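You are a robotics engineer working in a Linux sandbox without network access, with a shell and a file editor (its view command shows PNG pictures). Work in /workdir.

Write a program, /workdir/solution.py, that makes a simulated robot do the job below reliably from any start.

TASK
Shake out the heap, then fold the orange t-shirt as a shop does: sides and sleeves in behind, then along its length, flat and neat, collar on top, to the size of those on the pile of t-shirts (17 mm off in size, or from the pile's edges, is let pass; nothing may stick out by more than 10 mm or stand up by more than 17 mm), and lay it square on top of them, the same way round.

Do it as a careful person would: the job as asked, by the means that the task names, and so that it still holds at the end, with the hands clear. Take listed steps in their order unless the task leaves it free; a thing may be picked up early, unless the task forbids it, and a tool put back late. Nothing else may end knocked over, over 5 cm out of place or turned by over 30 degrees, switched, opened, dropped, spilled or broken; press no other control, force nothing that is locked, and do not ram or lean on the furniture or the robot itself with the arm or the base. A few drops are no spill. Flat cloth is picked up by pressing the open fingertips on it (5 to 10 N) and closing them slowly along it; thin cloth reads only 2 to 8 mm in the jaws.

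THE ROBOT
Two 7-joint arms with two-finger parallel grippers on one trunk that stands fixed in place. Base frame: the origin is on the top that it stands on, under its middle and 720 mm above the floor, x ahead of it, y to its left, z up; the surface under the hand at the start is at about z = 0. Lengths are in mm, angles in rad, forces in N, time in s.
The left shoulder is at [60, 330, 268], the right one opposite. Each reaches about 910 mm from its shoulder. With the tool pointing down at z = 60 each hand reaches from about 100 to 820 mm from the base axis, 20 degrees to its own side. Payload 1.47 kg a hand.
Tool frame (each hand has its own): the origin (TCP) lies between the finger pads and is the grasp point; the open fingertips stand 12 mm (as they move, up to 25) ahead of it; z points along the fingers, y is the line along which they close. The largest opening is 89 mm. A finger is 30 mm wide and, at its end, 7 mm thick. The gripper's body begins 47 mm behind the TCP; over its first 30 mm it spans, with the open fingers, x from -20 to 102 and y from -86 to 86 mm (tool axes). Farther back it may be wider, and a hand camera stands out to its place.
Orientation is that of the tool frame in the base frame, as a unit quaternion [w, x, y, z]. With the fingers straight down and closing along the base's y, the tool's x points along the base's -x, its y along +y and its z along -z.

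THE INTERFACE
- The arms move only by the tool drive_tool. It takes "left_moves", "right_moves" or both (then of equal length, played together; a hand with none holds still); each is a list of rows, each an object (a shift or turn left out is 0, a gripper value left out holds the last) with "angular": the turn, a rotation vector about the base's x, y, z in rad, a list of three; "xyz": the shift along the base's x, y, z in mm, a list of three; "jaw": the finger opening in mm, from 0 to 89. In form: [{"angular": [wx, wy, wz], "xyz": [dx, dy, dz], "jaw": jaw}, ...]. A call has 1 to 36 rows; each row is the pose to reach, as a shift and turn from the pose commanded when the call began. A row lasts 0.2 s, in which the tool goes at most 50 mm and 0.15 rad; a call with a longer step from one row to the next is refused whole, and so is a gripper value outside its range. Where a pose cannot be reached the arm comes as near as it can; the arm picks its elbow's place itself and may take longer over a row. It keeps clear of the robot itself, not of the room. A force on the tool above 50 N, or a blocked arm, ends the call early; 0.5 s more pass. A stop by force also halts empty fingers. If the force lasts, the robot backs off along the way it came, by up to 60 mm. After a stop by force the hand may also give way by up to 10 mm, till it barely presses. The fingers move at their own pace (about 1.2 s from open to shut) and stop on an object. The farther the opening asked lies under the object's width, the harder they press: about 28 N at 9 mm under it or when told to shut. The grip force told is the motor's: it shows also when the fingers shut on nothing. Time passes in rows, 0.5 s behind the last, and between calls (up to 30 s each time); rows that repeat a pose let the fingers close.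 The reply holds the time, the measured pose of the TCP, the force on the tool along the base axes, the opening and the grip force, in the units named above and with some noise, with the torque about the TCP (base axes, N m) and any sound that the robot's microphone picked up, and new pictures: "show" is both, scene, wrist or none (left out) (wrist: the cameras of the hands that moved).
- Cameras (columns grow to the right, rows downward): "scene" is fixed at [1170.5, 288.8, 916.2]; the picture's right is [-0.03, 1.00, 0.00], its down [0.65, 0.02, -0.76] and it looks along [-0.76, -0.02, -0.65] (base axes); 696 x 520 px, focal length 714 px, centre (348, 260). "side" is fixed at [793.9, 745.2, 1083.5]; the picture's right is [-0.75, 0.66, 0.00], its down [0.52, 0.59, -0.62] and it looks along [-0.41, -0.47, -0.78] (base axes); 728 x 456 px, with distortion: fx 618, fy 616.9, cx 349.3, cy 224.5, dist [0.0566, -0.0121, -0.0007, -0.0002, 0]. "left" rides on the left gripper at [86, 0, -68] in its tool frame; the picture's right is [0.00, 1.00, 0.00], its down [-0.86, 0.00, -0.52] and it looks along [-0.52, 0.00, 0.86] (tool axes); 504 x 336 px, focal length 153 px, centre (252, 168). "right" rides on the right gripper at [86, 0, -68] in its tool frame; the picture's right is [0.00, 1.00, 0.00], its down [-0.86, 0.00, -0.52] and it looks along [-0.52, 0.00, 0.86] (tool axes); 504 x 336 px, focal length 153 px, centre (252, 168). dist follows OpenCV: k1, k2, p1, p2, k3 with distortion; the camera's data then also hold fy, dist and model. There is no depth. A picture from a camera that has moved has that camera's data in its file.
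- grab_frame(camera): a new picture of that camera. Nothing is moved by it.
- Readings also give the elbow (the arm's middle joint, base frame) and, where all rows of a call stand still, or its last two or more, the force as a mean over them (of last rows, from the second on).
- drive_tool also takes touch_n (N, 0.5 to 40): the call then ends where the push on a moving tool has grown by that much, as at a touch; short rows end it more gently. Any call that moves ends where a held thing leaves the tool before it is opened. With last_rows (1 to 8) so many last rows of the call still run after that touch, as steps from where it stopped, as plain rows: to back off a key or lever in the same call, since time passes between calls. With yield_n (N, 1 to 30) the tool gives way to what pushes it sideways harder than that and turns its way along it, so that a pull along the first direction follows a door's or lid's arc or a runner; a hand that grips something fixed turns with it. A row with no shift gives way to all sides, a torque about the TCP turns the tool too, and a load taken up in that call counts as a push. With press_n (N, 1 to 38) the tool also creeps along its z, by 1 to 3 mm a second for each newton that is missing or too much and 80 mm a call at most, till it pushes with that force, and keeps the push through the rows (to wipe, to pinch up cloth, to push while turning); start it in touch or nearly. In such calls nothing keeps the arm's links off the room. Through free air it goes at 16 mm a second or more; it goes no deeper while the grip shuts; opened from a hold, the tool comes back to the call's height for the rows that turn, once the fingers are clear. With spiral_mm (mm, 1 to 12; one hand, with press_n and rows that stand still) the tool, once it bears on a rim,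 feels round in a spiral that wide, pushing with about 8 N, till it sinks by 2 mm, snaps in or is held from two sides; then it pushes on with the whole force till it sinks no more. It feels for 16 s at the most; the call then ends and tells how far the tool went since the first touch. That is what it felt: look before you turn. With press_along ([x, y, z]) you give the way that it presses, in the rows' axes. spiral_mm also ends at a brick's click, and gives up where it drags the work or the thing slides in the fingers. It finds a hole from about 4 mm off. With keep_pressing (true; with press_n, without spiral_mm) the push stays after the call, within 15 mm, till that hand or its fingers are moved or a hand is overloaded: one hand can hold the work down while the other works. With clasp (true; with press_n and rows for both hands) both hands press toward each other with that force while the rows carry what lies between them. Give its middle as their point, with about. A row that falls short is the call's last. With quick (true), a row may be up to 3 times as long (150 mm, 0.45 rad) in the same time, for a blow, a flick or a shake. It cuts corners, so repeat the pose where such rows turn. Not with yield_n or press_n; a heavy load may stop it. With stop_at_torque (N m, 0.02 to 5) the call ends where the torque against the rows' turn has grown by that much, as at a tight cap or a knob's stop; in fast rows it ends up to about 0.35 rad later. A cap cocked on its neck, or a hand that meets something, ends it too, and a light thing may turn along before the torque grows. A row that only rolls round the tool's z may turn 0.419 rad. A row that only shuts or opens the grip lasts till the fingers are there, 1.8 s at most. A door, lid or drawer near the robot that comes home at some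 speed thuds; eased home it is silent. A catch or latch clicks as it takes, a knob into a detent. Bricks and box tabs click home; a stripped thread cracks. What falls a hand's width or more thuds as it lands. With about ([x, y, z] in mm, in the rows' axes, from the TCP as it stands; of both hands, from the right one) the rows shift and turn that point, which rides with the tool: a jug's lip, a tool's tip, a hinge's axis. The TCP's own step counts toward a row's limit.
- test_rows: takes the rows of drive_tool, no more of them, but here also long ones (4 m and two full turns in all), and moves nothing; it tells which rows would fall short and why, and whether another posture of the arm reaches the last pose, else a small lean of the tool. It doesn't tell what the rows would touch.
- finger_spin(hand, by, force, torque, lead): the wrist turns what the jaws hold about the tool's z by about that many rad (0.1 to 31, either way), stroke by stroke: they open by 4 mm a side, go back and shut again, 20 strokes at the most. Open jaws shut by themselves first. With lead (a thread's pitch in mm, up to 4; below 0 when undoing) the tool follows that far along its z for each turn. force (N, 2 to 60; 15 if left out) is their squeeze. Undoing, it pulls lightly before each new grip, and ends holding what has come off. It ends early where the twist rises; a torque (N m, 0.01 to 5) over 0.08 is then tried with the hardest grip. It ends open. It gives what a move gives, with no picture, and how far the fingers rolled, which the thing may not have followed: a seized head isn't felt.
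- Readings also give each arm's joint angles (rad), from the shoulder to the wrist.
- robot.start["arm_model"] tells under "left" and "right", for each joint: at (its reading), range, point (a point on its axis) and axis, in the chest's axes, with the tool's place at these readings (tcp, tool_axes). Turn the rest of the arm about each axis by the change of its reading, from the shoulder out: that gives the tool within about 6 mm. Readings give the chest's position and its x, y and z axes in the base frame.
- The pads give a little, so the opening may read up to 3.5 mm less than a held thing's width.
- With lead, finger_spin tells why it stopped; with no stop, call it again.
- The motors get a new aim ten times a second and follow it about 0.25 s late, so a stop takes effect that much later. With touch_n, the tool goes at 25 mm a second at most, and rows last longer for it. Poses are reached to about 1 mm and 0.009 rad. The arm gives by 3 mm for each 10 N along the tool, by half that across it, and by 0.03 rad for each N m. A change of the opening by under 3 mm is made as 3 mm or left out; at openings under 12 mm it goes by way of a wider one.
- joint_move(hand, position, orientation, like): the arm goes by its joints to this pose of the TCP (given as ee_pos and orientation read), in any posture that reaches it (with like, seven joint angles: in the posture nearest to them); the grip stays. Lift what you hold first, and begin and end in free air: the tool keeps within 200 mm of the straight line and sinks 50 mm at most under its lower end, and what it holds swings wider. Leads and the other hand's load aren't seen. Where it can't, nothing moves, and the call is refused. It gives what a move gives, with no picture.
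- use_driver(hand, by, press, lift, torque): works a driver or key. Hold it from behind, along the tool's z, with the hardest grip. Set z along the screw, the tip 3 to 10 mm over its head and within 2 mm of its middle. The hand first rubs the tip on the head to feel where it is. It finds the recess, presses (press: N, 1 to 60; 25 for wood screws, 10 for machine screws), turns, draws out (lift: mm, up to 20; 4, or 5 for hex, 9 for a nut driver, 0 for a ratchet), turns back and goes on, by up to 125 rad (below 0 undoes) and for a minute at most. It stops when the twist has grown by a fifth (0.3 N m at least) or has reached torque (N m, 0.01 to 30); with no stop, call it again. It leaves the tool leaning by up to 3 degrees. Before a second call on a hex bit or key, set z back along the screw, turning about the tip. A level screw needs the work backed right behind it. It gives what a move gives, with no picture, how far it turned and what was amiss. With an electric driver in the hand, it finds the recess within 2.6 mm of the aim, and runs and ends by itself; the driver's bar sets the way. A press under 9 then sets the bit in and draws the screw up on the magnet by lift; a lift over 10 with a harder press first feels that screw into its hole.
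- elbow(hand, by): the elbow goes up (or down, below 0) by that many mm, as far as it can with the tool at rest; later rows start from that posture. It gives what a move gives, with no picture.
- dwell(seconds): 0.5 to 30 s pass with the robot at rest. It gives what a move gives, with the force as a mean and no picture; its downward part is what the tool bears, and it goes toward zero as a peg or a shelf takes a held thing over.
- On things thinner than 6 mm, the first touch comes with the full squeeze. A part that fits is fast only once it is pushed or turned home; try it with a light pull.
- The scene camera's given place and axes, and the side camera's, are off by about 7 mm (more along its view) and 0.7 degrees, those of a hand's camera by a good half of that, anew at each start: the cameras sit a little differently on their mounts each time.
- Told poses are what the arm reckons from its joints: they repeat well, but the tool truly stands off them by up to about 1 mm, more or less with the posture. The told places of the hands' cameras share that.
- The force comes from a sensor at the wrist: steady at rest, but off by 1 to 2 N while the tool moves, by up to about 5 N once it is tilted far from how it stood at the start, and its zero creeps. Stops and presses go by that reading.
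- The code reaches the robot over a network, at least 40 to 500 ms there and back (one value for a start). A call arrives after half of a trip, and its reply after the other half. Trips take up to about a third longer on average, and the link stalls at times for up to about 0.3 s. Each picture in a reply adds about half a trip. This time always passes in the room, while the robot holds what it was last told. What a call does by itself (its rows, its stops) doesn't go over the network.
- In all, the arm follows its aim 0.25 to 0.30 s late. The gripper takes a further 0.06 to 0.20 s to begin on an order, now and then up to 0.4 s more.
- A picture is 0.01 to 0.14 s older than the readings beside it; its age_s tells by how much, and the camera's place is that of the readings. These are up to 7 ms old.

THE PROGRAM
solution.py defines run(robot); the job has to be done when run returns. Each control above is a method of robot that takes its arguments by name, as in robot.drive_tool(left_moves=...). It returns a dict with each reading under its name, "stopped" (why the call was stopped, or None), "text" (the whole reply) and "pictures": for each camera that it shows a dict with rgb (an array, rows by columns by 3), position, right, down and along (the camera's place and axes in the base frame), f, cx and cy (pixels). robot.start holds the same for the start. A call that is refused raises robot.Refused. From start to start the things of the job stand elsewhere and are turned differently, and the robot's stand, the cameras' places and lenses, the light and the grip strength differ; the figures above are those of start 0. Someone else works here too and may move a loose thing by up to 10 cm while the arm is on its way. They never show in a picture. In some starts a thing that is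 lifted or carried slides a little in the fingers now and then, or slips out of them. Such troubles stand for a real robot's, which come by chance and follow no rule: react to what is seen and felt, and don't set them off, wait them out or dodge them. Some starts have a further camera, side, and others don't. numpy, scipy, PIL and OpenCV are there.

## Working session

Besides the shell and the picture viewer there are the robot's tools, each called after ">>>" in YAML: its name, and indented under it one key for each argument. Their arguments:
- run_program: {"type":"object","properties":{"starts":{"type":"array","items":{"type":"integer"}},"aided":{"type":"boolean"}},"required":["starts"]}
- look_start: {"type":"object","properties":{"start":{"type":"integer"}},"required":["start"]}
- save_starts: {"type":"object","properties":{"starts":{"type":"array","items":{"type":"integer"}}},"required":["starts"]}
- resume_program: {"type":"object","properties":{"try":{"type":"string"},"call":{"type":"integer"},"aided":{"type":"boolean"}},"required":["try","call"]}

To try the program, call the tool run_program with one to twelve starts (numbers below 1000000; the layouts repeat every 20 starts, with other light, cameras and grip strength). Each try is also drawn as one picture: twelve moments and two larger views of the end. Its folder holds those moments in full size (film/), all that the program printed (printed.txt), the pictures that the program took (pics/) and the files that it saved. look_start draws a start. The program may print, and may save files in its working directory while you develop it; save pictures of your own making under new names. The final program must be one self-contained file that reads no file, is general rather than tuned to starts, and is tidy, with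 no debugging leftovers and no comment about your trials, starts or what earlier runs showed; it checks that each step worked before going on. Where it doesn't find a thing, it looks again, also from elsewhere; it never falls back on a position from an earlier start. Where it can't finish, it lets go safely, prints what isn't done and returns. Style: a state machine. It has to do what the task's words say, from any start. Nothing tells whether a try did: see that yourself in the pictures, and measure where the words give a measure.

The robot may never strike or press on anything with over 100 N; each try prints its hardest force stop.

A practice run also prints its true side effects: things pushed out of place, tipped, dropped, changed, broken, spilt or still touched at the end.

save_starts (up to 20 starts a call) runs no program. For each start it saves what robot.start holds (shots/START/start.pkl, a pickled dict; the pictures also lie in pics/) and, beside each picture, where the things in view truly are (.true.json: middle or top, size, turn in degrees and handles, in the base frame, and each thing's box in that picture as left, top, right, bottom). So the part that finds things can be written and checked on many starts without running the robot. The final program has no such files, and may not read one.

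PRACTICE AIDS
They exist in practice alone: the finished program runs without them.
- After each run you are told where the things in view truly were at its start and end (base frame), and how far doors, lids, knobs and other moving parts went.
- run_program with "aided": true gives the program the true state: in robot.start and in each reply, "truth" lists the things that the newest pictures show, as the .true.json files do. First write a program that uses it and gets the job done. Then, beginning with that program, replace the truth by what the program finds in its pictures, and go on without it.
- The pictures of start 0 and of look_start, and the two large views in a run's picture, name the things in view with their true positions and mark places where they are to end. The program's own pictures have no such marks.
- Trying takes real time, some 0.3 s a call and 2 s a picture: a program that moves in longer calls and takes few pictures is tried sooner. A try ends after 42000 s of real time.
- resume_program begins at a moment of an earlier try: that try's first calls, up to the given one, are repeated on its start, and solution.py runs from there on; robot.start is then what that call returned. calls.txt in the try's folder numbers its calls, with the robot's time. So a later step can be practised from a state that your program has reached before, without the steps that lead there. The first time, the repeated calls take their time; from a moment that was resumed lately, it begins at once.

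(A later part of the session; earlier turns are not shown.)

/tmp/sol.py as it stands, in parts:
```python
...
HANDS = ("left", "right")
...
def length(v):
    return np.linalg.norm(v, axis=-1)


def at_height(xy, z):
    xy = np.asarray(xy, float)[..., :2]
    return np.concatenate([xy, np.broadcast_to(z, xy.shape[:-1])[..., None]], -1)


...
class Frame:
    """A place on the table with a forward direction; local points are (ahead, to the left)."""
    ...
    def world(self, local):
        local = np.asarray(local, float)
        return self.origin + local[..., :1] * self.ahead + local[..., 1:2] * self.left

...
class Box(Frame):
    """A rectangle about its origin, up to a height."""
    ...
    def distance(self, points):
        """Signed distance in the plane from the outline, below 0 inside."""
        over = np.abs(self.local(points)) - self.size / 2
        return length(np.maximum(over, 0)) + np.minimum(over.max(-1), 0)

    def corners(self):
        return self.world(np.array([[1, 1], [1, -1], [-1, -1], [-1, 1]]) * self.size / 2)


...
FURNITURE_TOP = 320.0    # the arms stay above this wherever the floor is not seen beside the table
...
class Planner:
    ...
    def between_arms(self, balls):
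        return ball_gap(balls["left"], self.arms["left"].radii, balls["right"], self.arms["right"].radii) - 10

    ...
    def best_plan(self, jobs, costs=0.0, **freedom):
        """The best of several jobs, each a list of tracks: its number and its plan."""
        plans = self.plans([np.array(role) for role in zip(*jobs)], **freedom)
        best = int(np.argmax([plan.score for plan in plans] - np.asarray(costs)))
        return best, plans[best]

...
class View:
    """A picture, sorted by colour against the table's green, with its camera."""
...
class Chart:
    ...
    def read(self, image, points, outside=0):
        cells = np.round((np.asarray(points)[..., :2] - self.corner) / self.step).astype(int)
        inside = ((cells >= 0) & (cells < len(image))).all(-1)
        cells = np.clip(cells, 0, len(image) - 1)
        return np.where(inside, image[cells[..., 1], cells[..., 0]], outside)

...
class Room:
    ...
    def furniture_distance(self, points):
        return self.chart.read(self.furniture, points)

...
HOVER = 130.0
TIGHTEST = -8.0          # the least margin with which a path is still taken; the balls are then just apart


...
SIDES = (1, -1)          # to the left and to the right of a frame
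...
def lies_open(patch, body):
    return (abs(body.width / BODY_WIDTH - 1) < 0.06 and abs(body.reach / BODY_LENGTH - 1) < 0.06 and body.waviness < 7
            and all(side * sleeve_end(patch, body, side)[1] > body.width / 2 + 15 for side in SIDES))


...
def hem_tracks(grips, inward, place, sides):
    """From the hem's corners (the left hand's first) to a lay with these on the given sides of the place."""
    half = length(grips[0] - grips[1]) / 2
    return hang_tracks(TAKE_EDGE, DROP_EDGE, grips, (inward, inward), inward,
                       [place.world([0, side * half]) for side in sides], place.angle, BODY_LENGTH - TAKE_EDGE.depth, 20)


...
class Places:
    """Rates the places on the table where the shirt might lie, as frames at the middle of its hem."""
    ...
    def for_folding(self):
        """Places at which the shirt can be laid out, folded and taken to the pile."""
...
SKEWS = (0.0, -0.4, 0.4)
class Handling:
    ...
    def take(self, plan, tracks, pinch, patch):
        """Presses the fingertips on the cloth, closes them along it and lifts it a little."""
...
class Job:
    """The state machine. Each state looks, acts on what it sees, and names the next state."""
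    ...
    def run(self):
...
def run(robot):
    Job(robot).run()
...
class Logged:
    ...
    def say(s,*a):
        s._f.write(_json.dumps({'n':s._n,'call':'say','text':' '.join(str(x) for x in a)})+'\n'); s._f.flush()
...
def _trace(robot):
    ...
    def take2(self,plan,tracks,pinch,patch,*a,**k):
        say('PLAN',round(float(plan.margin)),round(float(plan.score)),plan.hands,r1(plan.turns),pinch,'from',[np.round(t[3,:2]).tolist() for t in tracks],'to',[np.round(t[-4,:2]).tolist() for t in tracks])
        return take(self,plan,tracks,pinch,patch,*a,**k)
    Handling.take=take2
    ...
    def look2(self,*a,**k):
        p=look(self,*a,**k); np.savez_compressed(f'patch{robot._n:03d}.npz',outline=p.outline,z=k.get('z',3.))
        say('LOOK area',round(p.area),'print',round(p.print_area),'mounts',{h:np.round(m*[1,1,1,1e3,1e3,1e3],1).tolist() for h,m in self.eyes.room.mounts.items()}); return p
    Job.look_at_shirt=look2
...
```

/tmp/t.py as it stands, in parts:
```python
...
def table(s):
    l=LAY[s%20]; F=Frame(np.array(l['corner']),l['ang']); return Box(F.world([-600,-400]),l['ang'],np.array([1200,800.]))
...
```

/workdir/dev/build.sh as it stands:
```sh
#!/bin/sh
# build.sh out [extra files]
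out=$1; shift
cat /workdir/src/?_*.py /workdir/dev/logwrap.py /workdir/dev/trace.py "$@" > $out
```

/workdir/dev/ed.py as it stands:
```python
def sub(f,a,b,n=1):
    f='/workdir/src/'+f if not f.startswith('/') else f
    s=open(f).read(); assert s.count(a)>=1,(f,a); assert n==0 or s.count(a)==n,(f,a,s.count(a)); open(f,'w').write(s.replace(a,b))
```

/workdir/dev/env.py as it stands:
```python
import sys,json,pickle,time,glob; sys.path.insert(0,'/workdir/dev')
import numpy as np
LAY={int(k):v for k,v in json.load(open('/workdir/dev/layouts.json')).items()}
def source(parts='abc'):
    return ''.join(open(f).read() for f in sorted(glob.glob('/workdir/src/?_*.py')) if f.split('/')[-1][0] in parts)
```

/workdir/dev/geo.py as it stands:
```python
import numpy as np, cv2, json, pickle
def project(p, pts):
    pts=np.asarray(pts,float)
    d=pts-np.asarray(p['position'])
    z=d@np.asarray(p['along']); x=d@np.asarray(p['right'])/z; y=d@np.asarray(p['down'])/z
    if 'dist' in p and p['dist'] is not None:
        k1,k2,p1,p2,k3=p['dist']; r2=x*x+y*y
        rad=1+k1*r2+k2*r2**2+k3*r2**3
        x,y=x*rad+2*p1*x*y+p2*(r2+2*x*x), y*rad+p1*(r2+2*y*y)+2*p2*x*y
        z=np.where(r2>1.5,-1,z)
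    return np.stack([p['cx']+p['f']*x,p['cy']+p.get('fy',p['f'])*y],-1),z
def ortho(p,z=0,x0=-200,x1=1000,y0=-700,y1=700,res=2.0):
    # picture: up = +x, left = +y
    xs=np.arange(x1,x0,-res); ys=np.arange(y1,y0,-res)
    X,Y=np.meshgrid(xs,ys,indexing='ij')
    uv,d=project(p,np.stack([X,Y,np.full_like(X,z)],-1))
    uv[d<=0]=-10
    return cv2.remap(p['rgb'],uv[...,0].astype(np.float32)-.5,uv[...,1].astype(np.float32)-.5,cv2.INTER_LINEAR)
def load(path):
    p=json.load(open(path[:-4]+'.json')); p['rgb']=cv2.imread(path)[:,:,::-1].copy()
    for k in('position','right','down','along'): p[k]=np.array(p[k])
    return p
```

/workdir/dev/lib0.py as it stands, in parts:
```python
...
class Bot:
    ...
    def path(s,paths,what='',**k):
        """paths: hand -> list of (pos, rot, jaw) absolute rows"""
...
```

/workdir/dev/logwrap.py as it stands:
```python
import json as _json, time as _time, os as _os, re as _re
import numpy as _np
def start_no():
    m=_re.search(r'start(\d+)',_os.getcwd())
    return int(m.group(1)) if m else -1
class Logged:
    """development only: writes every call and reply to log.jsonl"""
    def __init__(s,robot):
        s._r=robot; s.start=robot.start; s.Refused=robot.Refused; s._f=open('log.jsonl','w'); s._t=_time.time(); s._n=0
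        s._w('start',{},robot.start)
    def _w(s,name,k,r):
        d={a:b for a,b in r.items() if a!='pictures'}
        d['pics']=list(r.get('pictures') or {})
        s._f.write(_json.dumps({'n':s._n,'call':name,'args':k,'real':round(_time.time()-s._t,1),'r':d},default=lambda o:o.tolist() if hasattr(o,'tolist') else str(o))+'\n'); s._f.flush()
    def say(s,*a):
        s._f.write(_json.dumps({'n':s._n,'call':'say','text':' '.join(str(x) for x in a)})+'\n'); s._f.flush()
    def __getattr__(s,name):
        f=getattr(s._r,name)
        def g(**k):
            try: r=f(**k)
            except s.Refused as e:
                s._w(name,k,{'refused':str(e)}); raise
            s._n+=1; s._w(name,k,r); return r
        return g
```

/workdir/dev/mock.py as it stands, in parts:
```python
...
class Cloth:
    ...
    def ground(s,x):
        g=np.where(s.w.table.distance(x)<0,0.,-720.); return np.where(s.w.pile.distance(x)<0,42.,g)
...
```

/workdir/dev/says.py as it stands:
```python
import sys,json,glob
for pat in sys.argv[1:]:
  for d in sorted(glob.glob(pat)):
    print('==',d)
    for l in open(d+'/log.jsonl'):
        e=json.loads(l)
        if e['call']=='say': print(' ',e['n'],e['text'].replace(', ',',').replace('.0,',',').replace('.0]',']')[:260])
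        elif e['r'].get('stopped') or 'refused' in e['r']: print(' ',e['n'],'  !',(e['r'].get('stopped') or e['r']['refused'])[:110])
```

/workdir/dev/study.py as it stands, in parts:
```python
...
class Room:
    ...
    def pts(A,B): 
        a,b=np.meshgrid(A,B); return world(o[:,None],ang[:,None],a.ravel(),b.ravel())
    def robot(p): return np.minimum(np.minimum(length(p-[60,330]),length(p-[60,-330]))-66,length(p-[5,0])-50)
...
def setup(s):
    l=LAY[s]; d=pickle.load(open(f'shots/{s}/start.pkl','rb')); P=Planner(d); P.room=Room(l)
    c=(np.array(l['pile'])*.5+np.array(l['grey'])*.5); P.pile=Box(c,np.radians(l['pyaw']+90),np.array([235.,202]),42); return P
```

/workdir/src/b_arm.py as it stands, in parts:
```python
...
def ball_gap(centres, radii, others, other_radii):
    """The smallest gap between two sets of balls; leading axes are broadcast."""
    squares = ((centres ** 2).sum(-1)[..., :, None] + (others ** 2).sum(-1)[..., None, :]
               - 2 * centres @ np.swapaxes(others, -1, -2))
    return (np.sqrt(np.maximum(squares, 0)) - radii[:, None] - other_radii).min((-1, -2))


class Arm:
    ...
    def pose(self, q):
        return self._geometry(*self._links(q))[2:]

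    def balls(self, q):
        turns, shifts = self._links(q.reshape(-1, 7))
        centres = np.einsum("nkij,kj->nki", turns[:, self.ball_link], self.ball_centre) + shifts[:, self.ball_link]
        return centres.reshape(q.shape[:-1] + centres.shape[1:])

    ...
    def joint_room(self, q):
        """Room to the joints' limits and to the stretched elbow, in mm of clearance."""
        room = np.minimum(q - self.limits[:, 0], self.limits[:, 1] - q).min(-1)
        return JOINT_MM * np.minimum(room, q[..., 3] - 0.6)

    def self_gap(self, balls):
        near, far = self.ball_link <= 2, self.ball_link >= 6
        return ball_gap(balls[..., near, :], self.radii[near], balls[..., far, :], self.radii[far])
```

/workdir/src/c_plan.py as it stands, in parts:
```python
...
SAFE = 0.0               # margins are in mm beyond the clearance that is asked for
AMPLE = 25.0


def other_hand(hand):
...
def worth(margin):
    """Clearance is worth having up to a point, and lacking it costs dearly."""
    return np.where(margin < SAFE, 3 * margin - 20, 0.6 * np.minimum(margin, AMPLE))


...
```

```bash
cd /workdir; export OMP_NUM_THREADS=1 OPENBLAS_NUM_THREADS=1; cat > /tmp/relax.py <<'EOF'
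Job.fit_to_fold=lambda s,p,b: lies_open(p,b) or s.spreads>=2
EOF
dev/build.sh /tmp/sol.py /tmp/relax.py; (timeout 560 python3 dev/mock.py /tmp/sol.py 1 > /tmp/m1.txt 2>&1 & timeout 560 python3 dev/mock.py /tmp/sol.py 14 > /tmp/m2.txt 2>&1; wait); cat /tmp/m1.txt /tmp/m2.txt; python3 dev/says.py mock/m_start1 mock/m_start14
```

```text
=== start 1
shake_out: the hands have no room to take the shirt there
shake_out: the hands have no room to take the shirt there
shake_out: the hands have no room to take the shirt there
shake_out: the hands have no room to take the shirt there
shake_out: the hands have no room to take the shirt there
shake_out: the hands have no room to take the shirt there
=== 1: t=63 active=13 real=213 worst=(35, 'arms', 32) on pile: [ -10. -106.] [189. 240.] neck [100.  86.]
=== start 14
shake_out: the hands have no room to take the shirt there
shake_out: the hands have no room to take the shirt there
shake_out: the hands have no room to take the shirt there
shake_out: the hands have no room to take the shirt there
shake_out: the hands have no room to take the shirt there
shake_out: the hands have no room to take the shirt there
=== 14: t=66 active=13 real=214 worst=(33, 'left post', 37) on pile: [  42. -102.] [155. 266.] neck [125.  82.]
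== mock/m_start1
  0 STATE survey t 0 real 0
  20 square_up {'origin': [267.9,-135.3],'angle': 33,'size': [218,175.4],'top': 0.0}
  20 square_up {'origin': [267.9,-135.3],'angle': 33,'size': [218,175.5],'top': 0.0}
  20 STATE inspect t 21.4 real 12
  23 LOOK area 20909 print 0 mounts {'left': [0.3,1.6,0.6,-6.1,3.9,2],'right': [-1.1,1.3,0.5,1.6,0.1,2.9]}
  23 STATE shake_out t 24.0 real 15
  23 PLAN 10 6 ('left','right') [3.1,3.1] Pinch(opening=44,start=28,depth=28,thickness=4,lean=0,tuck=0.0) from [[452,-11],[614,-54]] to [[140,79],[430,-182]]
  33   ! stopped in row 4 (right hand): the force on the tool changed by as much as was asked
  37 STATE inspect t 51.8 real 76
  42 LOOK area 28557 print 0 mounts {'left': [0.3,1.6,0.6,-6.1,3.9,2],'right': [-1.1,1.3,0.5,1.6,0.1,3]}
  42 STATE shake_out t 57.3 real 79
  42 PLAN -71 -253 ('left','right') [3.1,4.7] Pinch(opening=44,start=28,depth=28,thickness=4,lean=0,tuck=0.0) from [[160,55],[394,-151]] to [[284,392],[-54,197]]
  42 SETBACK shake_out the hands have no room to take the shirt there
  42 STATE inspect t 57.3 real 104
  45 LOOK area 25776 print 0 mounts {'left': [0.3,1.6,0.6,-6.2,3.9,2],'right': [-1.1,1.3,0.5,1.6,0.1,3]}
  45 STATE shake_out t 59.8 real 108
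  45 PLAN -42 -156 ('left','right') [3.1,2.4] Pinch(opening=44,start=28,depth=28,thickness=4,lean=0,tuck=0.0) from [[160,57],[402,-145]] to [[2,274],[123,-97]]
  45 SETBACK shake_out the hands have no room to take the shirt there
  45 STATE inspect t 59.8 real 129
  47 LOOK area 25713 print 0 mounts {'left': [0.3,1.7,0.6,-6.2,3.9,2],'right': [-1.1,1.3,0.5,1.6,0.1,2.9]}
  47 STATE shake_out t 59.8 real 132
  47 PLAN -42 -155 ('left','right') [3.1,2.4] Pinch(opening=44,start=28,depth=28,thickness=4,lean=0,tuck=0.0) from [[159,56],[402,-145]] to [[2,274],[123,-97]]
  47 SETBACK shake_out the hands have no room to take the shirt there
  47 STATE inspect t 59.8 real 153
  49 LOOK area 25708 print 0 mounts {'left': [0.3,1.7,0.7,-6.2,3.9,2],'right': [-1.1,1.3,0.5,1.6,0.1,2.9]}
  49 STATE shake_out t 59.8 real 155
  49 PLAN -42 -154 ('left','right') [3.1,2.4] Pinch(opening=44,start=28,depth=28,thickness=4,lean=0,tuck=0.0) from [[159,57],[402,-145]] to [[2,274],[123,-97]]
  49 SETBACK shake_out the hands have no room to take the shirt there
  49 STATE inspect t 59.8 real 175
  51 LOOK area 25722 print 0 mounts {'left': [0.3,1.7,0.6,-6.2,4,2],'right': [-1.2,1.3,0.5,1.6,0.1,2.9]}
  51 STATE shake_out t 59.8 real 177
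  51 PLAN -41 -151 ('left','right') [3.1,2.4] Pinch(opening=44,start=28,depth=28,thickness=4,lean=0,tuck=0.0) from [[159,57],[402,-145]] to [[2,274],[123,-97]]
  51 SETBACK shake_out the hands have no room to take the shirt there
  51 STATE inspect t 59.8 real 194
  53 LOOK area 25715 print 0 mounts {'left': [0.3,1.7,0.7,-6.3,4,2],'right': [-1.2,1.3,0.5,1.5,0.1,2.8]}
  53 STATE shake_out t 59.8 real 197
  53 PLAN -41 -151 ('left','right') [3.1,2.4] Pinch(opening=44,start=28,depth=28,thickness=4,lean=0,tuck=0.0) from [[159,57],[402,-145]] to [[2,274],[123,-97]]
  53 SETBACK shake_out the hands have no room to take the shirt there
== mock/m_start14
  0 STATE survey t 0 real 0
  20 square_up {'origin': [224.7,-165],'angle': 51,'size': [217.4,175.1],'top': 0.0}
  20 square_up {'origin': [224.6,-165],'angle': 51,'size': [217.4,175.1],'top': 0.0}
  20 STATE inspect t 21.4 real 14
  24 LOOK area 20927 print 0 mounts {'left': [1,-2.8,-3.4,-14,-2.7,5.8],'right': [-0.2,0.9,2.3,-4.1,12.8,-4]}
  24 STATE shake_out t 26.0 real 18
  24 PLAN 10 6 ('left','right') [3.1,3.1] Pinch(opening=44,start=28,depth=28,thickness=4,lean=0,tuck=0.0) from [[378,25],[520,-63]] to [[65,79],[355,-182]]
  34   ! stopped in row 1 (right hand): the force on the tool changed by as much as was asked
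  38 STATE inspect t 53.1 real 88
  43 LOOK area 28222 print 65 mounts {'left': [1.3,-2.6,-3.6,-14.2,-2.2,6.2],'right': [-0.1,0.9,2.3,-4.2,12.8,-4]}
  43 STATE shake_out t 58.5 real 95
  43 PLAN -117 -371 ('left','right') [3.1,3.1] Pinch(opening=44,start=28,depth=28,thickness=4,lean=0,tuck=0.0) from [[91,46],[330,-148]] to [[429,47],[73,-111]]
  43 SETBACK shake_out the hands have no room to take the shirt there
  43 STATE inspect t 58.5 real 122
  46 LOOK area 26667 print 38 mounts {'left': [1.3,-2.6,-3.6,-14.1,-2.1,6.2],'right': [-0.1,1,2.3,-4.2,12.9,-4]}
  46 STATE shake_out t 61.1 real 125
  46 PLAN -98 -335 ('left','right') [3.1,4.7] Pinch(opening=44,start=28,depth=28,thickness=4,lean=0,tuck=0.0) from [[90,48],[340,-154]] to [[429,47],[73,-111]]
  46 SETBACK shake_out the hands have no room to take the shirt there
  46 STATE inspect t 61.1 real 143
  49 LOOK area 26424 print 65 mounts {'left': [1.4,-2.5,-3.7,-14.2,-2,6.2],'right': [-0.1,1,2.3,-4.2,12.9,-4.1]}
  49 STATE shake_out t 63.6 real 147
  49 PLAN -100 -339 ('left','right') [3.1,4.7] Pinch(opening=44,start=28,depth=28,thickness=4,lean=0,tuck=0.0) from [[91,48],[340,-154]] to [[429,47],[73,-111]]
  49 SETBACK shake_out the hands have no room to take the shirt there
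  49 STATE inspect t 63.6 real 161
  51 LOOK area 26410 print 38 mounts {'left': [1.4,-2.4,-3.7,-14.4,-1.9,6.2],'right': [-0,1,2.3,-4.2,13,-4.2]}
  51 STATE shake_out t 63.6 real 164
  51 PLAN -108 -363 ('left','right') [3.1,4.7] Pinch(opening=44,start=28,depth=28,thickness=4,lean=0,tuck=0.0) from [[91,48],[340,-153]] to [[429,47],[73,-111]]
  51 SETBACK shake_out the hands have no room to take the shirt there
  51 STATE inspect t 63.6 real 181
  53 LOOK area 26386 print 65 mounts {'left': [1.5,-2.4,-3.7,-14.4,-1.8,6.2],'right': [0,0.9,2.3,-4.2,13.1,-4.2]}
  53 STATE shake_out t 63.6 real 184
  53 PLAN -109 -367 ('left','right') [3.1,4.7] Pinch(opening=44,start=28,depth=28,thickness=4,lean=0,tuck=0.0) from [[91,48],[340,-154]] to [[429,47],[73,-111]]
  53 SETBACK shake_out the hands have no room to take the shirt there
  53 STATE inspect t 63.6 real 197
  55 LOOK area 26413 print 38 mounts {'left': [1.5,-2.4,-3.7,-14.5,-1.8,6.3],'right': [0,1,2.4,-4.2,13.1,-4.3]}
  55 STATE shake_out t 63.6 real 200
  55 PLAN -107 -362 ('left','right') [3.1,4.7] Pinch(opening=44,start=28,depth=28,thickness=4,lean=0,tuck=0.0) from [[91,48],[340,-153]] to [[429,47],[73,-111]]
  55 SETBACK shake_out the hands have no room to take the shirt there
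```

```bash
cd /workdir; export OMP_NUM_THREADS=1 OPENBLAS_NUM_THREADS=1; cat > /tmp/relax.py <<'EOF'
Job.fit_to_fold=lambda s,p,b: lies_open(p,b) or s.spreads>=2
_ps=Places.plan_shaking; _pp=Places.plan_spreading; _last={}
def _a(s,*a): r=_ps(s,*a); _last['p']=r[0]; _last['k']=.75; return r
def _b(s,*a): r=_pp(s,*a); _last['p']=r[0]; _last['k']=1; return r
Places.plan_shaking=_a; Places.plan_spreading=_b
_sl=Job.shake_and_lay
def _c(s,*a):
    try: _sl(s,*a)
    finally:
        c=s.hands.robot._r.cloth; p=_last['p']; x=p.world(c.uv*[_last['k'],-1]); c.x=at_height(x,np.maximum(c.ground(at_height(x,0)),0)+2); c.v*=0; c.calm=99
Job.shake_and_lay=_c
EOF
dev/build.sh /tmp/sol.py /tmp/relax.py; (timeout 570 python3 dev/mock.py /tmp/sol.py 1 > /tmp/m1.txt 2>&1 & timeout 570 python3 dev/mock.py /tmp/sol.py 14 > /tmp/m2.txt 2>&1; wait); cat /tmp/m1.txt /tmp/m2.txt; python3 dev/says.py mock/m_start1 mock/m_start14 | cut -c1-220
```

```text
=== start 1
spread: the hands have no room to take the shirt there
spread: the hands have no room to take the shirt there
spread: the hands have no room to take the shirt there
spread: the hands have no room to take the shirt there
spread: the hands have no room to take the shirt there
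spread: the hands have no room to take the shirt there
=== 1: t=63 active=13 real=224 worst=(35, 'arms', 32) on pile: [  18. -157.] [390. 296.] neck [42. 56.]
=== start 14
spread: the hands have no room to take the shirt there
spread: the hands have no room to take the shirt there
spread: the hands have no room to take the shirt there
spread: the hands have no room to take the shirt there
spread: the hands have no room to take the shirt there
spread: the hands have no room to take the shirt there
=== 14: t=64 active=13 real=223 worst=(33, 'left post', 37) on pile: [  49. -152.] [386. 314.] neck [60. 83.]
== mock/m_start1
  0 STATE survey t 0 real 0
  20 square_up {'origin': [267.9,-135.3],'angle': 33,'size': [218,175.4],'top': 0.0}
  20 square_up {'origin': [267.9,-135.3],'angle': 33,'size': [218,175.5],'top': 0.0}
  20 STATE inspect t 21.4 real 10
  23 LOOK area 20909 print 0 mounts {'left': [0.3,1.6,0.6,-6.1,3.9,2],'right': [-1.1,1.3,0.5,1.6,0.1,2.9]}
  23 STATE shake_out t 24.0 real 14
  23 PLAN 10 6 ('left','right') [3.1,3.1] Pinch(opening=44,start=28,depth=28,thickness=4,lean=0,tuck=0.0) from [[452,-11],[614,-54]] to [[140,79],[430,-182]]
  33   ! stopped in row 4 (right hand): the force on the tool changed by as much as was asked
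  37 STATE inspect t 51.8 real 68
  42 LOOK area 112288 print 0 mounts {'left': [0.3,1.6,0.6,-6.1,3.9,2],'right': [-1.1,1.3,0.5,1.6,0.1,3]}
  42 fit_body {'origin': [486.2,172.4],'angle': -132,'width': 321.2,'reach': 344.5,'waviness': 49.9}
  42 STATE spread t 57.3 real 70
  42 PLAN -11 -59 ('left','right') [0,2.7] Pinch(opening=36,start=8,depth=24,thickness=2.5,lean=0,tuck=0.0) from [[366,249],[574,61]] to [[516,201],[458,-73]]
  42 SETBACK spread the hands have no room to take the shirt there
  42 STATE inspect t 57.3 real 174
  45 LOOK area 111784 print 0 mounts {'left': [0.3,1.6,0.6,-6.1,3.9,2],'right': [-1.1,1.3,0.6,1.6,0.1,3]}
  45 fit_body {'origin': [486.4,172.3],'angle': -132.2,'width': 320.8,'reach': 342.5,'waviness': 50.3}
  45 STATE spread t 59.8 real 177
  45 PLAN -11 -58 ('left','right') [0,2.7] Pinch(opening=36,start=8,depth=24,thickness=2.5,lean=0,tuck=0.0) from [[366,248],[573,61]] to [[516,201],[458,-72]]
  45 SETBACK spread the hands have no room to take the shirt there
  45 STATE inspect t 59.8 real 185
  47 LOOK area 111769 print 0 mounts {'left': [0.3,1.6,0.6,-6.2,3.9,1.9],'right': [-1.1,1.3,0.6,1.6,0.1,3]}
  47 fit_body {'origin': [486.1,172.5],'angle': -131.9,'width': 321,'reach': 342.5,'waviness': 50.2}
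  47 STATE spread t 59.8 real 188
  47 PLAN -11 -59 ('left','right') [0,2.7] Pinch(opening=36,start=8,depth=24,thickness=2.5,lean=0,tuck=0.0) from [[365,248],[573,60]] to [[516,201],[458,-73]]
  47 SETBACK spread the hands have no room to take the shirt there
  47 STATE inspect t 59.8 real 198
  49 LOOK area 111726 print 0 mounts {'left': [0.3,1.6,0.6,-6.2,3.9,1.9],'right': [-1.1,1.3,0.6,1.5,0.1,3]}
  49 fit_body {'origin': [486.1,172.5],'angle': -132.2,'width': 319.8,'reach': 341.9,'waviness': 51.6}
  49 STATE spread t 59.8 real 200
  49 PLAN -11 -58 ('left','right') [0,2.7] Pinch(opening=36,start=8,depth=24,thickness=2.5,lean=0,tuck=0.0) from [[366,248],[573,61]] to [[516,201],[458,-72]]
  49 SETBACK spread the hands have no room to take the shirt there
  49 STATE inspect t 59.8 real 207
  51 LOOK area 111776 print 0 mounts {'left': [0.3,1.7,0.6,-6.2,3.9,1.9],'right': [-1.1,1.3,0.6,1.5,0.1,3]}
  51 fit_body {'origin': [486,172.3],'angle': -132.1,'width': 321,'reach': 342.5,'waviness': 50.2}
  51 STATE spread t 59.8 real 209
  51 PLAN -11 -59 ('left','right') [0,2.7] Pinch(opening=36,start=8,depth=24,thickness=2.5,lean=0,tuck=0.0) from [[365,248],[574,62]] to [[516,201],[458,-73]]
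  51 SETBACK spread the hands have no room to take the shirt there
  51 STATE inspect t 59.8 real 216
  53 LOOK area 111769 print 0 mounts {'left': [0.3,1.7,0.6,-6.2,3.9,1.9],'right': [-1.2,1.3,0.6,1.5,0.1,2.9]}
  53 fit_body {'origin': [486.2,171.5],'angle': -132.2,'width': 320.2,'reach': 341.5,'waviness': 51.2}
  53 STATE spread t 59.8 real 218
  53 PLAN -11 -59 ('left','right') [0,2.7] Pinch(opening=36,start=8,depth=24,thickness=2.5,lean=0,tuck=0.0) from [[366,249],[574,61]] to [[516,201],[458,-73]]
  53 SETBACK spread the hands have no room to take the shirt there
== mock/m_start14
  0 STATE survey t 0 real 0
  20 square_up {'origin': [224.7,-165],'angle': 51,'size': [217.4,175.1],'top': 0.0}
  20 square_up {'origin': [224.6,-165],'angle': 51,'size': [217.4,175.1],'top': 0.0}
  20 STATE inspect t 21.4 real 10
  24 LOOK area 20927 print 0 mounts {'left': [1,-2.8,-3.4,-14,-2.7,5.8],'right': [-0.2,0.9,2.3,-4.1,12.8,-4]}
  24 STATE shake_out t 26.0 real 12
  24 PLAN 10 6 ('left','right') [3.1,3.1] Pinch(opening=44,start=28,depth=28,thickness=4,lean=0,tuck=0.0) from [[378,25],[520,-63]] to [[65,79],[355,-182]]
  34   ! stopped in row 1 (right hand): the force on the tool changed by as much as was asked
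  38 STATE inspect t 53.1 real 63
  43 LOOK area 111679 print 0 mounts {'left': [1.3,-2.6,-3.6,-14.2,-2.2,6.2],'right': [-0.1,0.9,2.3,-4.2,12.8,-4]}
  43 fit_body {'origin': [410.8,172.8],'angle': -132,'width': 319.8,'reach': 344.5,'waviness': 51.7}
  43 STATE spread t 58.5 real 66
  43 PLAN -21 -89 ('left','right') [0,0.4] Pinch(opening=36,start=8,depth=24,thickness=2.5,lean=0,tuck=0.0) from [[291,248],[497,62]] to [[524,102],[438,-163]]
  43 SETBACK spread the hands have no room to take the shirt there
  43 STATE inspect t 58.5 real 176
  46 LOOK area 110916 print 0 mounts {'left': [1.3,-2.5,-3.6,-14.2,-2.2,6.1],'right': [-0.1,0.9,2.3,-4.2,12.9,-4]}
  46 fit_body {'origin': [411,172.2],'angle': -131.9,'width': 321.8,'reach': 340.9,'waviness': 51.3}
  46 STATE spread t 61.1 real 181
  46 PLAN -21 -88 ('left','right') [0,0.4] Pinch(opening=36,start=8,depth=24,thickness=2.5,lean=0,tuck=0.0) from [[291,248],[499,60]] to [[525,103],[438,-164]]
  46 SETBACK spread the hands have no room to take the shirt there
  46 STATE inspect t 61.1 real 186
  48 LOOK area 110909 print 0 mounts {'left': [1.3,-2.5,-3.6,-14.2,-2.3,6.2],'right': [-0.1,1,2.3,-4.2,12.8,-4]}
  48 fit_body {'origin': [411.3,171.5],'angle': -132,'width': 321.7,'reach': 340.5,'waviness': 50.7}
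  48 STATE spread t 61.1 real 189
  48 PLAN -21 -88 ('left','right') [0,0.4] Pinch(opening=36,start=8,depth=24,thickness=2.5,lean=0,tuck=0.0) from [[291,248],[499,59]] to [[525,103],[438,-164]]
  48 SETBACK spread the hands have no room to take the shirt there
  48 STATE inspect t 61.1 real 198
  50 LOOK area 110927 print 0 mounts {'left': [1.2,-2.5,-3.6,-14.2,-2.3,6.2],'right': [-0.1,1,2.3,-4.3,12.9,-4]}
  50 fit_body {'origin': [411.1,172.7],'angle': -131.6,'width': 321.6,'reach': 341.9,'waviness': 51.3}
  50 STATE spread t 61.1 real 200
  50 PLAN -21 -88 ('left','right') [0,0.4] Pinch(opening=36,start=8,depth=24,thickness=2.5,lean=0,tuck=0.0) from [[291,247],[499,61]] to [[525,103],[438,-164]]
  50 SETBACK spread the hands have no room to take the shirt there
  50 STATE inspect t 61.1 real 207
  52 LOOK area 110930 print 0 mounts {'left': [1.2,-2.5,-3.6,-14.2,-2.3,6.2],'right': [-0.1,0.9,2.3,-4.3,12.9,-4]}
  52 fit_body {'origin': [411.3,171.3],'angle': -132.1,'width': 321.8,'reach': 340.5,'waviness': 49.8}
  52 STATE spread t 61.1 real 210
  52 PLAN -21 -88 ('left','right') [0,0.4] Pinch(opening=36,start=8,depth=24,thickness=2.5,lean=0,tuck=0.0) from [[291,249],[500,59]] to [[525,104],[438,-165]]
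  52 SETBACK spread the hands have no room to take the shirt there
  52 STATE inspect t 61.1 real 216
  54 LOOK area 110950 print 0 mounts {'left': [1.2,-2.5,-3.6,-14.2,-2.3,6.2],'right': [-0,0.9,2.4,-4.3,13,-4]}
  54 fit_body {'origin': [411,171.8],'angle': -131.9,'width': 322.2,'reach': 340.5,'waviness': 50.2}
  54 STATE spread t 61.1 real 218
  54 PLAN -21 -88 ('left','right') [0,0.4] Pinch(opening=36,start=8,depth=24,thickness=2.5,lean=0,tuck=0.0) from [[291,247],[499,60]] to [[525,103],[438,-164]]
  54 SETBACK spread the hands have no room to take the shirt there
```

```bash
cd /workdir; export OMP_NUM_THREADS=1 OPENBLAS_NUM_THREADS=1; python3 - <<'EOF'
import sys; sys.path.insert(0,'dev')
from ed import sub
sub('c_plan.py',"AMPLE = 25.0\n","AMPLE = 25.0\nTIGHTEST = -8.0          # the least margin with which a path is still taken; the balls are then just apart\n")
sub('e_move.py',"TIGHTEST = -8.0          # the least margin with which a path is still taken; the balls are then just apart\n","")
sub('c_plan.py',"return np.where(margin < SAFE, 3 * margin - 20, 0.6 * np.minimum(margin, AMPLE))","return np.where(margin < SAFE, 3 * margin - 10 - 100 * (margin < TIGHTEST), 0.6 * np.minimum(margin, AMPLE))")
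EOF
cat > /tmp/prof.py <<'EOF'
import sys; sys.path.insert(0,'dev')
exec(open('dev/study.py').read()); R0=Room; exec(source('defg')); Room=R0
s=1; P=setup(s); l=LAY[s]; P.room.table=Box(P.room.F.world([-600,-400]),l['ang'],np.array([1200,800.])); pl=Places(P)
import cProfile,pstats
cProfile.run('f,c=pl.for_folding()','/tmp/prof'); pstats.Stats('/tmp/prof').sort_stats('tottime').print_stats(14)
EOF
dev/build.sh /tmp/sol.py /tmp/relax.py; (timeout 570 python3 dev/mock.py /tmp/sol.py 1 > /tmp/m1.txt 2>&1 & python3 /tmp/prof.py | tail -22 | cut -c1-150; wait); cat /tmp/m1.txt; python3 dev/says.py mock/m_start1 | cut -c1-220
```

```text
         1156798 function calls in 44.063 seconds

   Ordered by: internal time
   List reduced from 187 to 14 due to restriction <14>

   ncalls  tottime  percall  cumtime  percall filename:lineno(function)
     2244   17.727    0.008   20.236    0.009 <string>:120(ball_gap)
    18042    6.043    0.000    6.043    0.000 {method 'reduce' of 'numpy.ufunc' objects}
     7540    4.429    0.001    4.587    0.001 <string>:153(_links)
       60    2.884    0.048    2.923    0.049 <string>:70(world)
     1520    1.676    0.001    9.096    0.006 <string>:176(step)
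    13732    1.662    0.000    1.662    0.000 {built-in method numpy._core._multiarray_umath.c_einsum}
      128    0.794    0.006    1.009    0.008 <string>:74(local)
      128    0.686    0.005    4.458    0.035 <string>:85(distance)
       56    0.521    0.009    0.660    0.012 <string>:274(tool_poses)
     6192    0.492    0.000    1.936    0.000 <string>:163(_geometry)
     1348    0.381    0.000    1.799    0.001 <string>:171(balls)


=== start 1
spread: the hands have no room to take the shirt there
spread: the hands have no room to take the shirt there
spread: the hands have no room to take the shirt there
spread: the hands have no room to take the shirt there
spread: the hands have no room to take the shirt there
spread: the hands have no room to take the shirt there
=== 1: t=63 active=13 real=89 worst=(35, 'arms', 32) on pile: [  18. -157.] [390. 296.] neck [42. 56.]
== mock/m_start1
  0 STATE survey t 0 real 0
  20 square_up {'origin': [267.9,-135.3],'angle': 33,'size': [218,175.4],'top': 0.0}
  20 square_up {'origin': [267.9,-135.3],'angle': 33,'size': [218,175.5],'top': 0.0}
  20 STATE inspect t 21.4 real 7
  23 LOOK area 20909 print 0 mounts {'left': [0.3,1.6,0.6,-6.1,3.9,2],'right': [-1.1,1.3,0.5,1.6,0.1,2.9]}
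  23 STATE shake_out t 24.0 real 9
  23 PLAN 10 6 ('left','right') [3.1,3.1] Pinch(opening=44,start=28,depth=28,thickness=4,lean=0,tuck=0.0) from [[452,-11],[614,-54]] to [[140,79],[430,-182]]
  33   ! stopped in row 4 (right hand): the force on the tool changed by as much as was asked
  37 STATE inspect t 51.8 real 39
  42 LOOK area 112288 print 0 mounts {'left': [0.3,1.6,0.6,-6.1,3.9,2],'right': [-1.1,1.3,0.5,1.6,0.1,3]}
  42 fit_body {'origin': [486.2,172.4],'angle': -132,'width': 321.2,'reach': 344.5,'waviness': 49.9}
  42 STATE spread t 57.3 real 40
  42 PLAN -11 -149 ('left','right') [0,2.7] Pinch(opening=36,start=8,depth=24,thickness=2.5,lean=0,tuck=0.0) from [[366,249],[574,61]] to [[516,201],[458,-73]]
  42 SETBACK spread the hands have no room to take the shirt there
  42 STATE inspect t 57.3 real 71
  45 LOOK area 111784 print 0 mounts {'left': [0.3,1.6,0.6,-6.1,3.9,2],'right': [-1.1,1.3,0.6,1.6,0.1,3]}
  45 fit_body {'origin': [486.4,172.3],'angle': -132.2,'width': 320.8,'reach': 342.5,'waviness': 50.3}
  45 STATE spread t 59.8 real 72
  45 PLAN -11 -148 ('left','right') [0,2.7] Pinch(opening=36,start=8,depth=24,thickness=2.5,lean=0,tuck=0.0) from [[366,248],[573,61]] to [[516,201],[458,-72]]
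  45 SETBACK spread the hands have no room to take the shirt there
  45 STATE inspect t 59.8 real 75
  47 LOOK area 111769 print 0 mounts {'left': [0.3,1.6,0.6,-6.2,3.9,1.9],'right': [-1.1,1.3,0.6,1.6,0.1,3]}
  47 fit_body {'origin': [486.1,172.5],'angle': -131.9,'width': 321,'reach': 342.5,'waviness': 50.2}
  47 STATE spread t 59.8 real 76
  47 PLAN -11 -149 ('left','right') [0,2.7] Pinch(opening=36,start=8,depth=24,thickness=2.5,lean=0,tuck=0.0) from [[365,248],[573,60]] to [[516,201],[458,-73]]
  47 SETBACK spread the hands have no room to take the shirt there
  47 STATE inspect t 59.8 real 78
  49 LOOK area 111726 print 0 mounts {'left': [0.3,1.6,0.6,-6.2,3.9,1.9],'right': [-1.1,1.3,0.6,1.5,0.1,3]}
  49 fit_body {'origin': [486.1,172.5],'angle': -132.2,'width': 319.8,'reach': 341.9,'waviness': 51.6}
  49 STATE spread t 59.8 real 79
  49 PLAN -11 -148 ('left','right') [0,2.7] Pinch(opening=36,start=8,depth=24,thickness=2.5,lean=0,tuck=0.0) from [[366,248],[573,61]] to [[516,201],[458,-72]]
  49 SETBACK spread the hands have no room to take the shirt there
  49 STATE inspect t 59.8 real 82
  51 LOOK area 111776 print 0 mounts {'left': [0.3,1.7,0.6,-6.2,3.9,1.9],'right': [-1.1,1.3,0.6,1.5,0.1,3]}
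  51 fit_body {'origin': [486,172.3],'angle': -132.1,'width': 321,'reach': 342.5,'waviness': 50.2}
  51 STATE spread t 59.8 real 83
  51 PLAN -11 -149 ('left','right') [0,2.7] Pinch(opening=36,start=8,depth=24,thickness=2.5,lean=0,tuck=0.0) from [[365,248],[574,62]] to [[516,201],[458,-73]]
  51 SETBACK spread the hands have no room to take the shirt there
  51 STATE inspect t 59.8 real 85
  53 LOOK area 111769 print 0 mounts {'left': [0.3,1.7,0.6,-6.2,3.9,1.9],'right': [-1.2,1.3,0.6,1.5,0.1,2.9]}
  53 fit_body {'origin': [486.2,171.5],'angle': -132.2,'width': 320.2,'reach': 341.5,'waviness': 51.2}
  53 STATE spread t 59.8 real 87
  53 PLAN -11 -149 ('left','right') [0,2.7] Pinch(opening=36,start=8,depth=24,thickness=2.5,lean=0,tuck=0.0) from [[366,249],[574,61]] to [[516,201],[458,-73]]
  53 SETBACK spread the hands have no room to take the shirt there
```

```bash
cd /workdir; export OMP_NUM_THREADS=1 OPENBLAS_NUM_THREADS=1; python3 - <<'EOF'
import sys; sys.path.insert(0,'dev')
from ed import sub
sub('b_arm.py','''    squares = ((centres ** 2).sum(-1)[..., :, None] + (others ** 2).sum(-1)[..., None, :]
               - 2 * centres @ np.swapaxes(others, -1, -2))
    return (np.sqrt(np.maximum(squares, 0)) - radii[:, None] - other_radii).min((-1, -2))''','''    a, b = centres.astype(np.float32), others.astype(np.float32)
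    a = np.concatenate([-2 * a, np.einsum("...i,...i", a, a)[..., None] + 1, np.ones_like(a[..., :1])], -1)
    b = np.concatenate([b, np.ones_like(b[..., :1]), np.einsum("...i,...i", b, b)[..., None]], -1)
    gaps = np.sqrt(a @ np.ascontiguousarray(np.swapaxes(b, -1, -2)))
    gaps -= (radii[:, None] + other_radii).astype(np.float32)
    return gaps.reshape(gaps.shape[:-2] + (-1,)).min(-1).astype(float)''')
EOF
cat > dev/whyhook.py <<'EOF'

def why(P,plan):
    out=[]; B={}
    for h,q,f in zip(plan.hands,plan.postures,plan.turns):
        arm=P.arms[h]; b=arm.balls(q); B[h]=b; mv=arm.ball_link>=2; c,r,fi=b[:,mv],arm.radii[mv],arm.is_finger[mv]; bot=c[...,2]-r
        g=dict(joint=arm.joint_room(q)-6,self=arm.self_gap(b)-15,post=ball_gap(c,r,*P.post)-12,room=np.maximum(P.room.furniture_distance(c)-r-10,bot-FURNITURE_TOP).min(-1))
        gap=np.maximum(P.pile.distance(c)-r,bot-P.pile.top); g['pile']=np.where(fi,4*gap+40,2*gap-4).min(-1); g['table']=np.where(fi,np.inf,2*bot-4).min(-1)
        for k,v in g.items():
            if v.min()<3: i=v.argmin(); out.append(f"{h[0]} {k} {v.min():.0f}@{i}/{len(v)} p{np.round(arm.pose(q[i:i+1])[0][0]).tolist()} q{np.round(q[i],1).tolist()}".replace('.0,',',').replace(', ',','))
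    for h in HANDS: B.setdefault(h,P.arms[h].balls(plan.starts[h]))
    v=P.between_arms(B)
    if v.min()<3: out.append(f'arms {v.min():.0f}@{v.argmin()}/{len(v)}')
    return ' ; '.join(out)
EOF
sed -i 's#/workdir/dev/trace.py#/workdir/dev/whyhook.py /workdir/dev/trace.py#' dev/build.sh
python3 - <<'EOF'
import sys; sys.path.insert(0,'/workdir/dev')
from ed import sub
sub('/workdir/dev/trace.py',"        return take(self,plan","        if plan.margin<3: say('  WHY',why(self.hands.planner,plan))\n        return take(self,plan")
sub('/workdir/dev/trace.py',",r1(plan.turns),pinch,",",r1(plan.turns),")
sub('/workdir/dev/trace.py',""",'mounts',{h:np.round(m*[1,1,1,1e3,1e3,1e3],1).tolist() for h,m in self.eyes.room.mounts.items()})""",")")
EOF
cat >> /tmp/relax.py <<'EOF'
def _b2(s,grips,inward,up):
    r=_b(s,grips,inward,up)
    if r[2].margin<0:
        f,c=s.folding
        for i in np.argsort(c)[:12]:
            G=Frame(f.origin[i],f.angle[i]); sides=np.array(SIDES)*(-1 if up else 1)
            pl=s.planner.best_plan([hem_tracks(grips[::o],inward,G,sides[::o]) for o in(1,-1)],orders=[HANDS],skews=SKEWS)[1]
            print(np.round(G.origin),round(np.degrees(G.angle)),round(c[i]),round(pl.margin),why(s.planner,pl))
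        R=s.planner.room; cv2.imwrite('/tmp/furn.png',np.clip(R.furniture+5,0,255).astype('u1'))
        print('table',R.table.corners().round().tolist())
        raise SystemExit
    return r
Places.plan_spreading=_b2
EOF
dev/build.sh /tmp/sol.py /tmp/relax.py; timeout 570 python3 dev/mock.py /tmp/sol.py 1 | cut -c1-260
```

```text
=== start 1
[510.  59.] 168 275 -11 l room -7@0/40 p[376,261,155.0] q[0.2,-0.4,-0,2.7,0,0.9,-0.5] ; r post -11@26/40 p[31,18,446.0] q[0.8,-0.5,0.6,1.8,0.3,1.8,0.4] ; r room -1@24/40 p[109,-2,468.0] q[0.8,-0.4,0.4,1.7,0.2,1.8,0.1]
[495.  74.] 168 300 -23 l room -7@0/40 p[376,261,155.0] q[0.2,-0.4,-0,2.7,0,0.9,-0.5] ; r post -23@26/40 p[16,33,446.0] q[0.8,-0.4,0.6,1.7,0.2,1.8,0.1] ; r room -1@24/40 p[95,12,468.0] q[0.8,-0.4,0.5,1.7,0.2,1.8,-0.2]
[556. -14.] 156 414 -3 l room -3@0/40 p[376,261,155.0] q[0.2,-0.4,-0,2.7,0,0.9,-0.1] ; r room -1@27/40 p[124,25,400.0] q[0.7,-0.4,0.4,1.9,0.2,1.6,0.0]
[526.  16.] 156 431 -3 l room -3@0/40 p[376,261,155.0] q[0.2,-0.4,-0,2.7,0,0.9,-0.1] ; r room -1@28/40 p[140,34,353.0] q[0.8,-0.4,0.4,2,0.3,1.5,-0.0]
[41. 67.] 18 434 -52 l joint -29@33/36 p[-9,194,35.0] q[0.9,-0.8,1.6,2.8,0.7,1.2,3.2] ; l self -27@35/36 p[-3,198,160.0] q[1.4,-1.2,0.7,2.9,0.4,1.6,3.1] ; l post -19@30/36 p[58,208,78.0] q[0.7,-0.8,1.3,2.8,0.4,1.4,2.8] ; r post -39@33/36 p[80,-62,35.0] q[1.2,-
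[499.  82.] 174 440 -23 l room -7@0/42 p[376,261,155.0] q[0.2,-0.4,-0,2.7,0,0.9,-0.5] ; r post -23@28/42 p[27,-9,446.0] q[0.8,-0.6,0.6,1.8,0.3,1.8,2.6] ; r room -16@29/42 p[76,-14,400.0] q[0.8,-0.6,0.5,2,0.3,1.7,2.5]
[253. 178.] 312 443 -52 l room -41@28/33 p[371,261,30.0] q[0.9,-0.1,-0.7,2.8,0.8,0.3,0.2] ; r room -11@22/33 p[357,-146,307.0] q[1,-0.5,-0.3,2.3,-0.3,1.4,0.1] ; arms -52@10/33
[26. 82.] 18 463 -52 l joint -27@33/36 p[-24,210,35.0] q[1.1,-1,1.6,2.8,0.8,1.3,3.2] ; l self -35@35/36 p[-19,213,160.0] q[1.4,-1.3,0.8,2.9,0.5,1.6,3.1] ; l post -7@30/36 p[42,223,77.0] q[0.8,-0.9,1.4,2.8,0.6,1.5,2.9] ; r post -41@33/36 p[65,-48,34.0] q[1.2,-0
[301. 193.] 306 469 -52 l room -46@28/33 p[422,265,26.0] q[0.5,0.1,-0.3,2.7,1.4,0.3,-0.6] ; r room -8@21/33 p[399,-181,353.0] q[1,-0.4,-0.4,2.1,-0.3,1.5,0.0] ; arms -52@10/33
[ 563. -132.] 138 472 -3 l room -3@0/40 p[376,261,155.0] q[0.2,-0.4,-0,2.7,0,0.9,-0.1]
[177. 144.] 324 474 -52 r post -14@28/33 p[105,23,26.0] q[1.4,0.2,0.2,2.4,-0.5,0.9,1.1] ; r room -15@23/33 p[306,-123,260.0] q[1.1,-0.6,-0.3,2.5,-0.4,1.3,0.1] ; arms -52@10/33
[50. 59.] 12 488 -52 l joint -39@33/36 p[15,188,36.0] q[0.8,-0.5,1.5,2.8,0.4,1.1,3.2] ; l self -16@35/36 p[20,192,161.0] q[1.4,-1.1,0.6,2.9,0.3,1.5,3.0] ; l post 0@31/36 p[33,190,31.0] q[0.7,-0.5,1.5,2.8,0.3,1.1,3.2] ; r post -43@33/36 p[75,-73,35.0] q[1.3,-0.
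table [[-117.0, 859.0], [725.0, -1.0], [153.0, -561.0], [-689.0, 299.0]]
```

```bash
cd /workdir; export OMP_NUM_THREADS=1; cat > /tmp/f.py <<'EOF'
import sys; sys.path.insert(0,'dev')
exec(open('dev/study.py').read()); R0=Room; exec(source('d'))
import geo
ims=[]
for d in sys.argv[1:]:
    s=int(d.split('start')[-1])%20; views=[]
    for f in sorted(glob.glob(d+'/pics/*_left.png')+glob.glob(d+'/pics/*_right.png')):
        if '/000_' in f: continue
        p=json.load(open(f[:-4]+'.json')); p['rgb']=cv2.imread(f)[:,:,::-1]; views.append((f.split('_')[-1][:-4],View(p)))
    R=Room(views[:8]); r0=R0(LAY[s]); pts=R.chart.points
    im=np.full(pts.shape[:2]+(3,),255,'u1'); im[R.table.distance(pts)<0]=(120,200,120); im[R.furniture<0]=(60,60,220); im[(r0.rack.distance(pts)<0)]//=2
    for c in((60,330),(60,-330),(0,0)): im[length(pts-c)<50]=0
    ims.append(cv2.resize(im.transpose(1,0,2)[::-1,::-1],None,fx=1.5,fy=1.5,interpolation=0))
while len(ims)%4: ims.append(ims[0]*0)
cv2.imwrite('/tmp/furn.png',np.vstack([np.hstack(ims[i:i+4]) for i in range(0,len(ims),4)]))
EOF
python3 /tmp/f.py mock/m_start1 mock/m_start14 runs/006_start{0,1,2,3,4,7,13,14}
```

```text
(no output)
```

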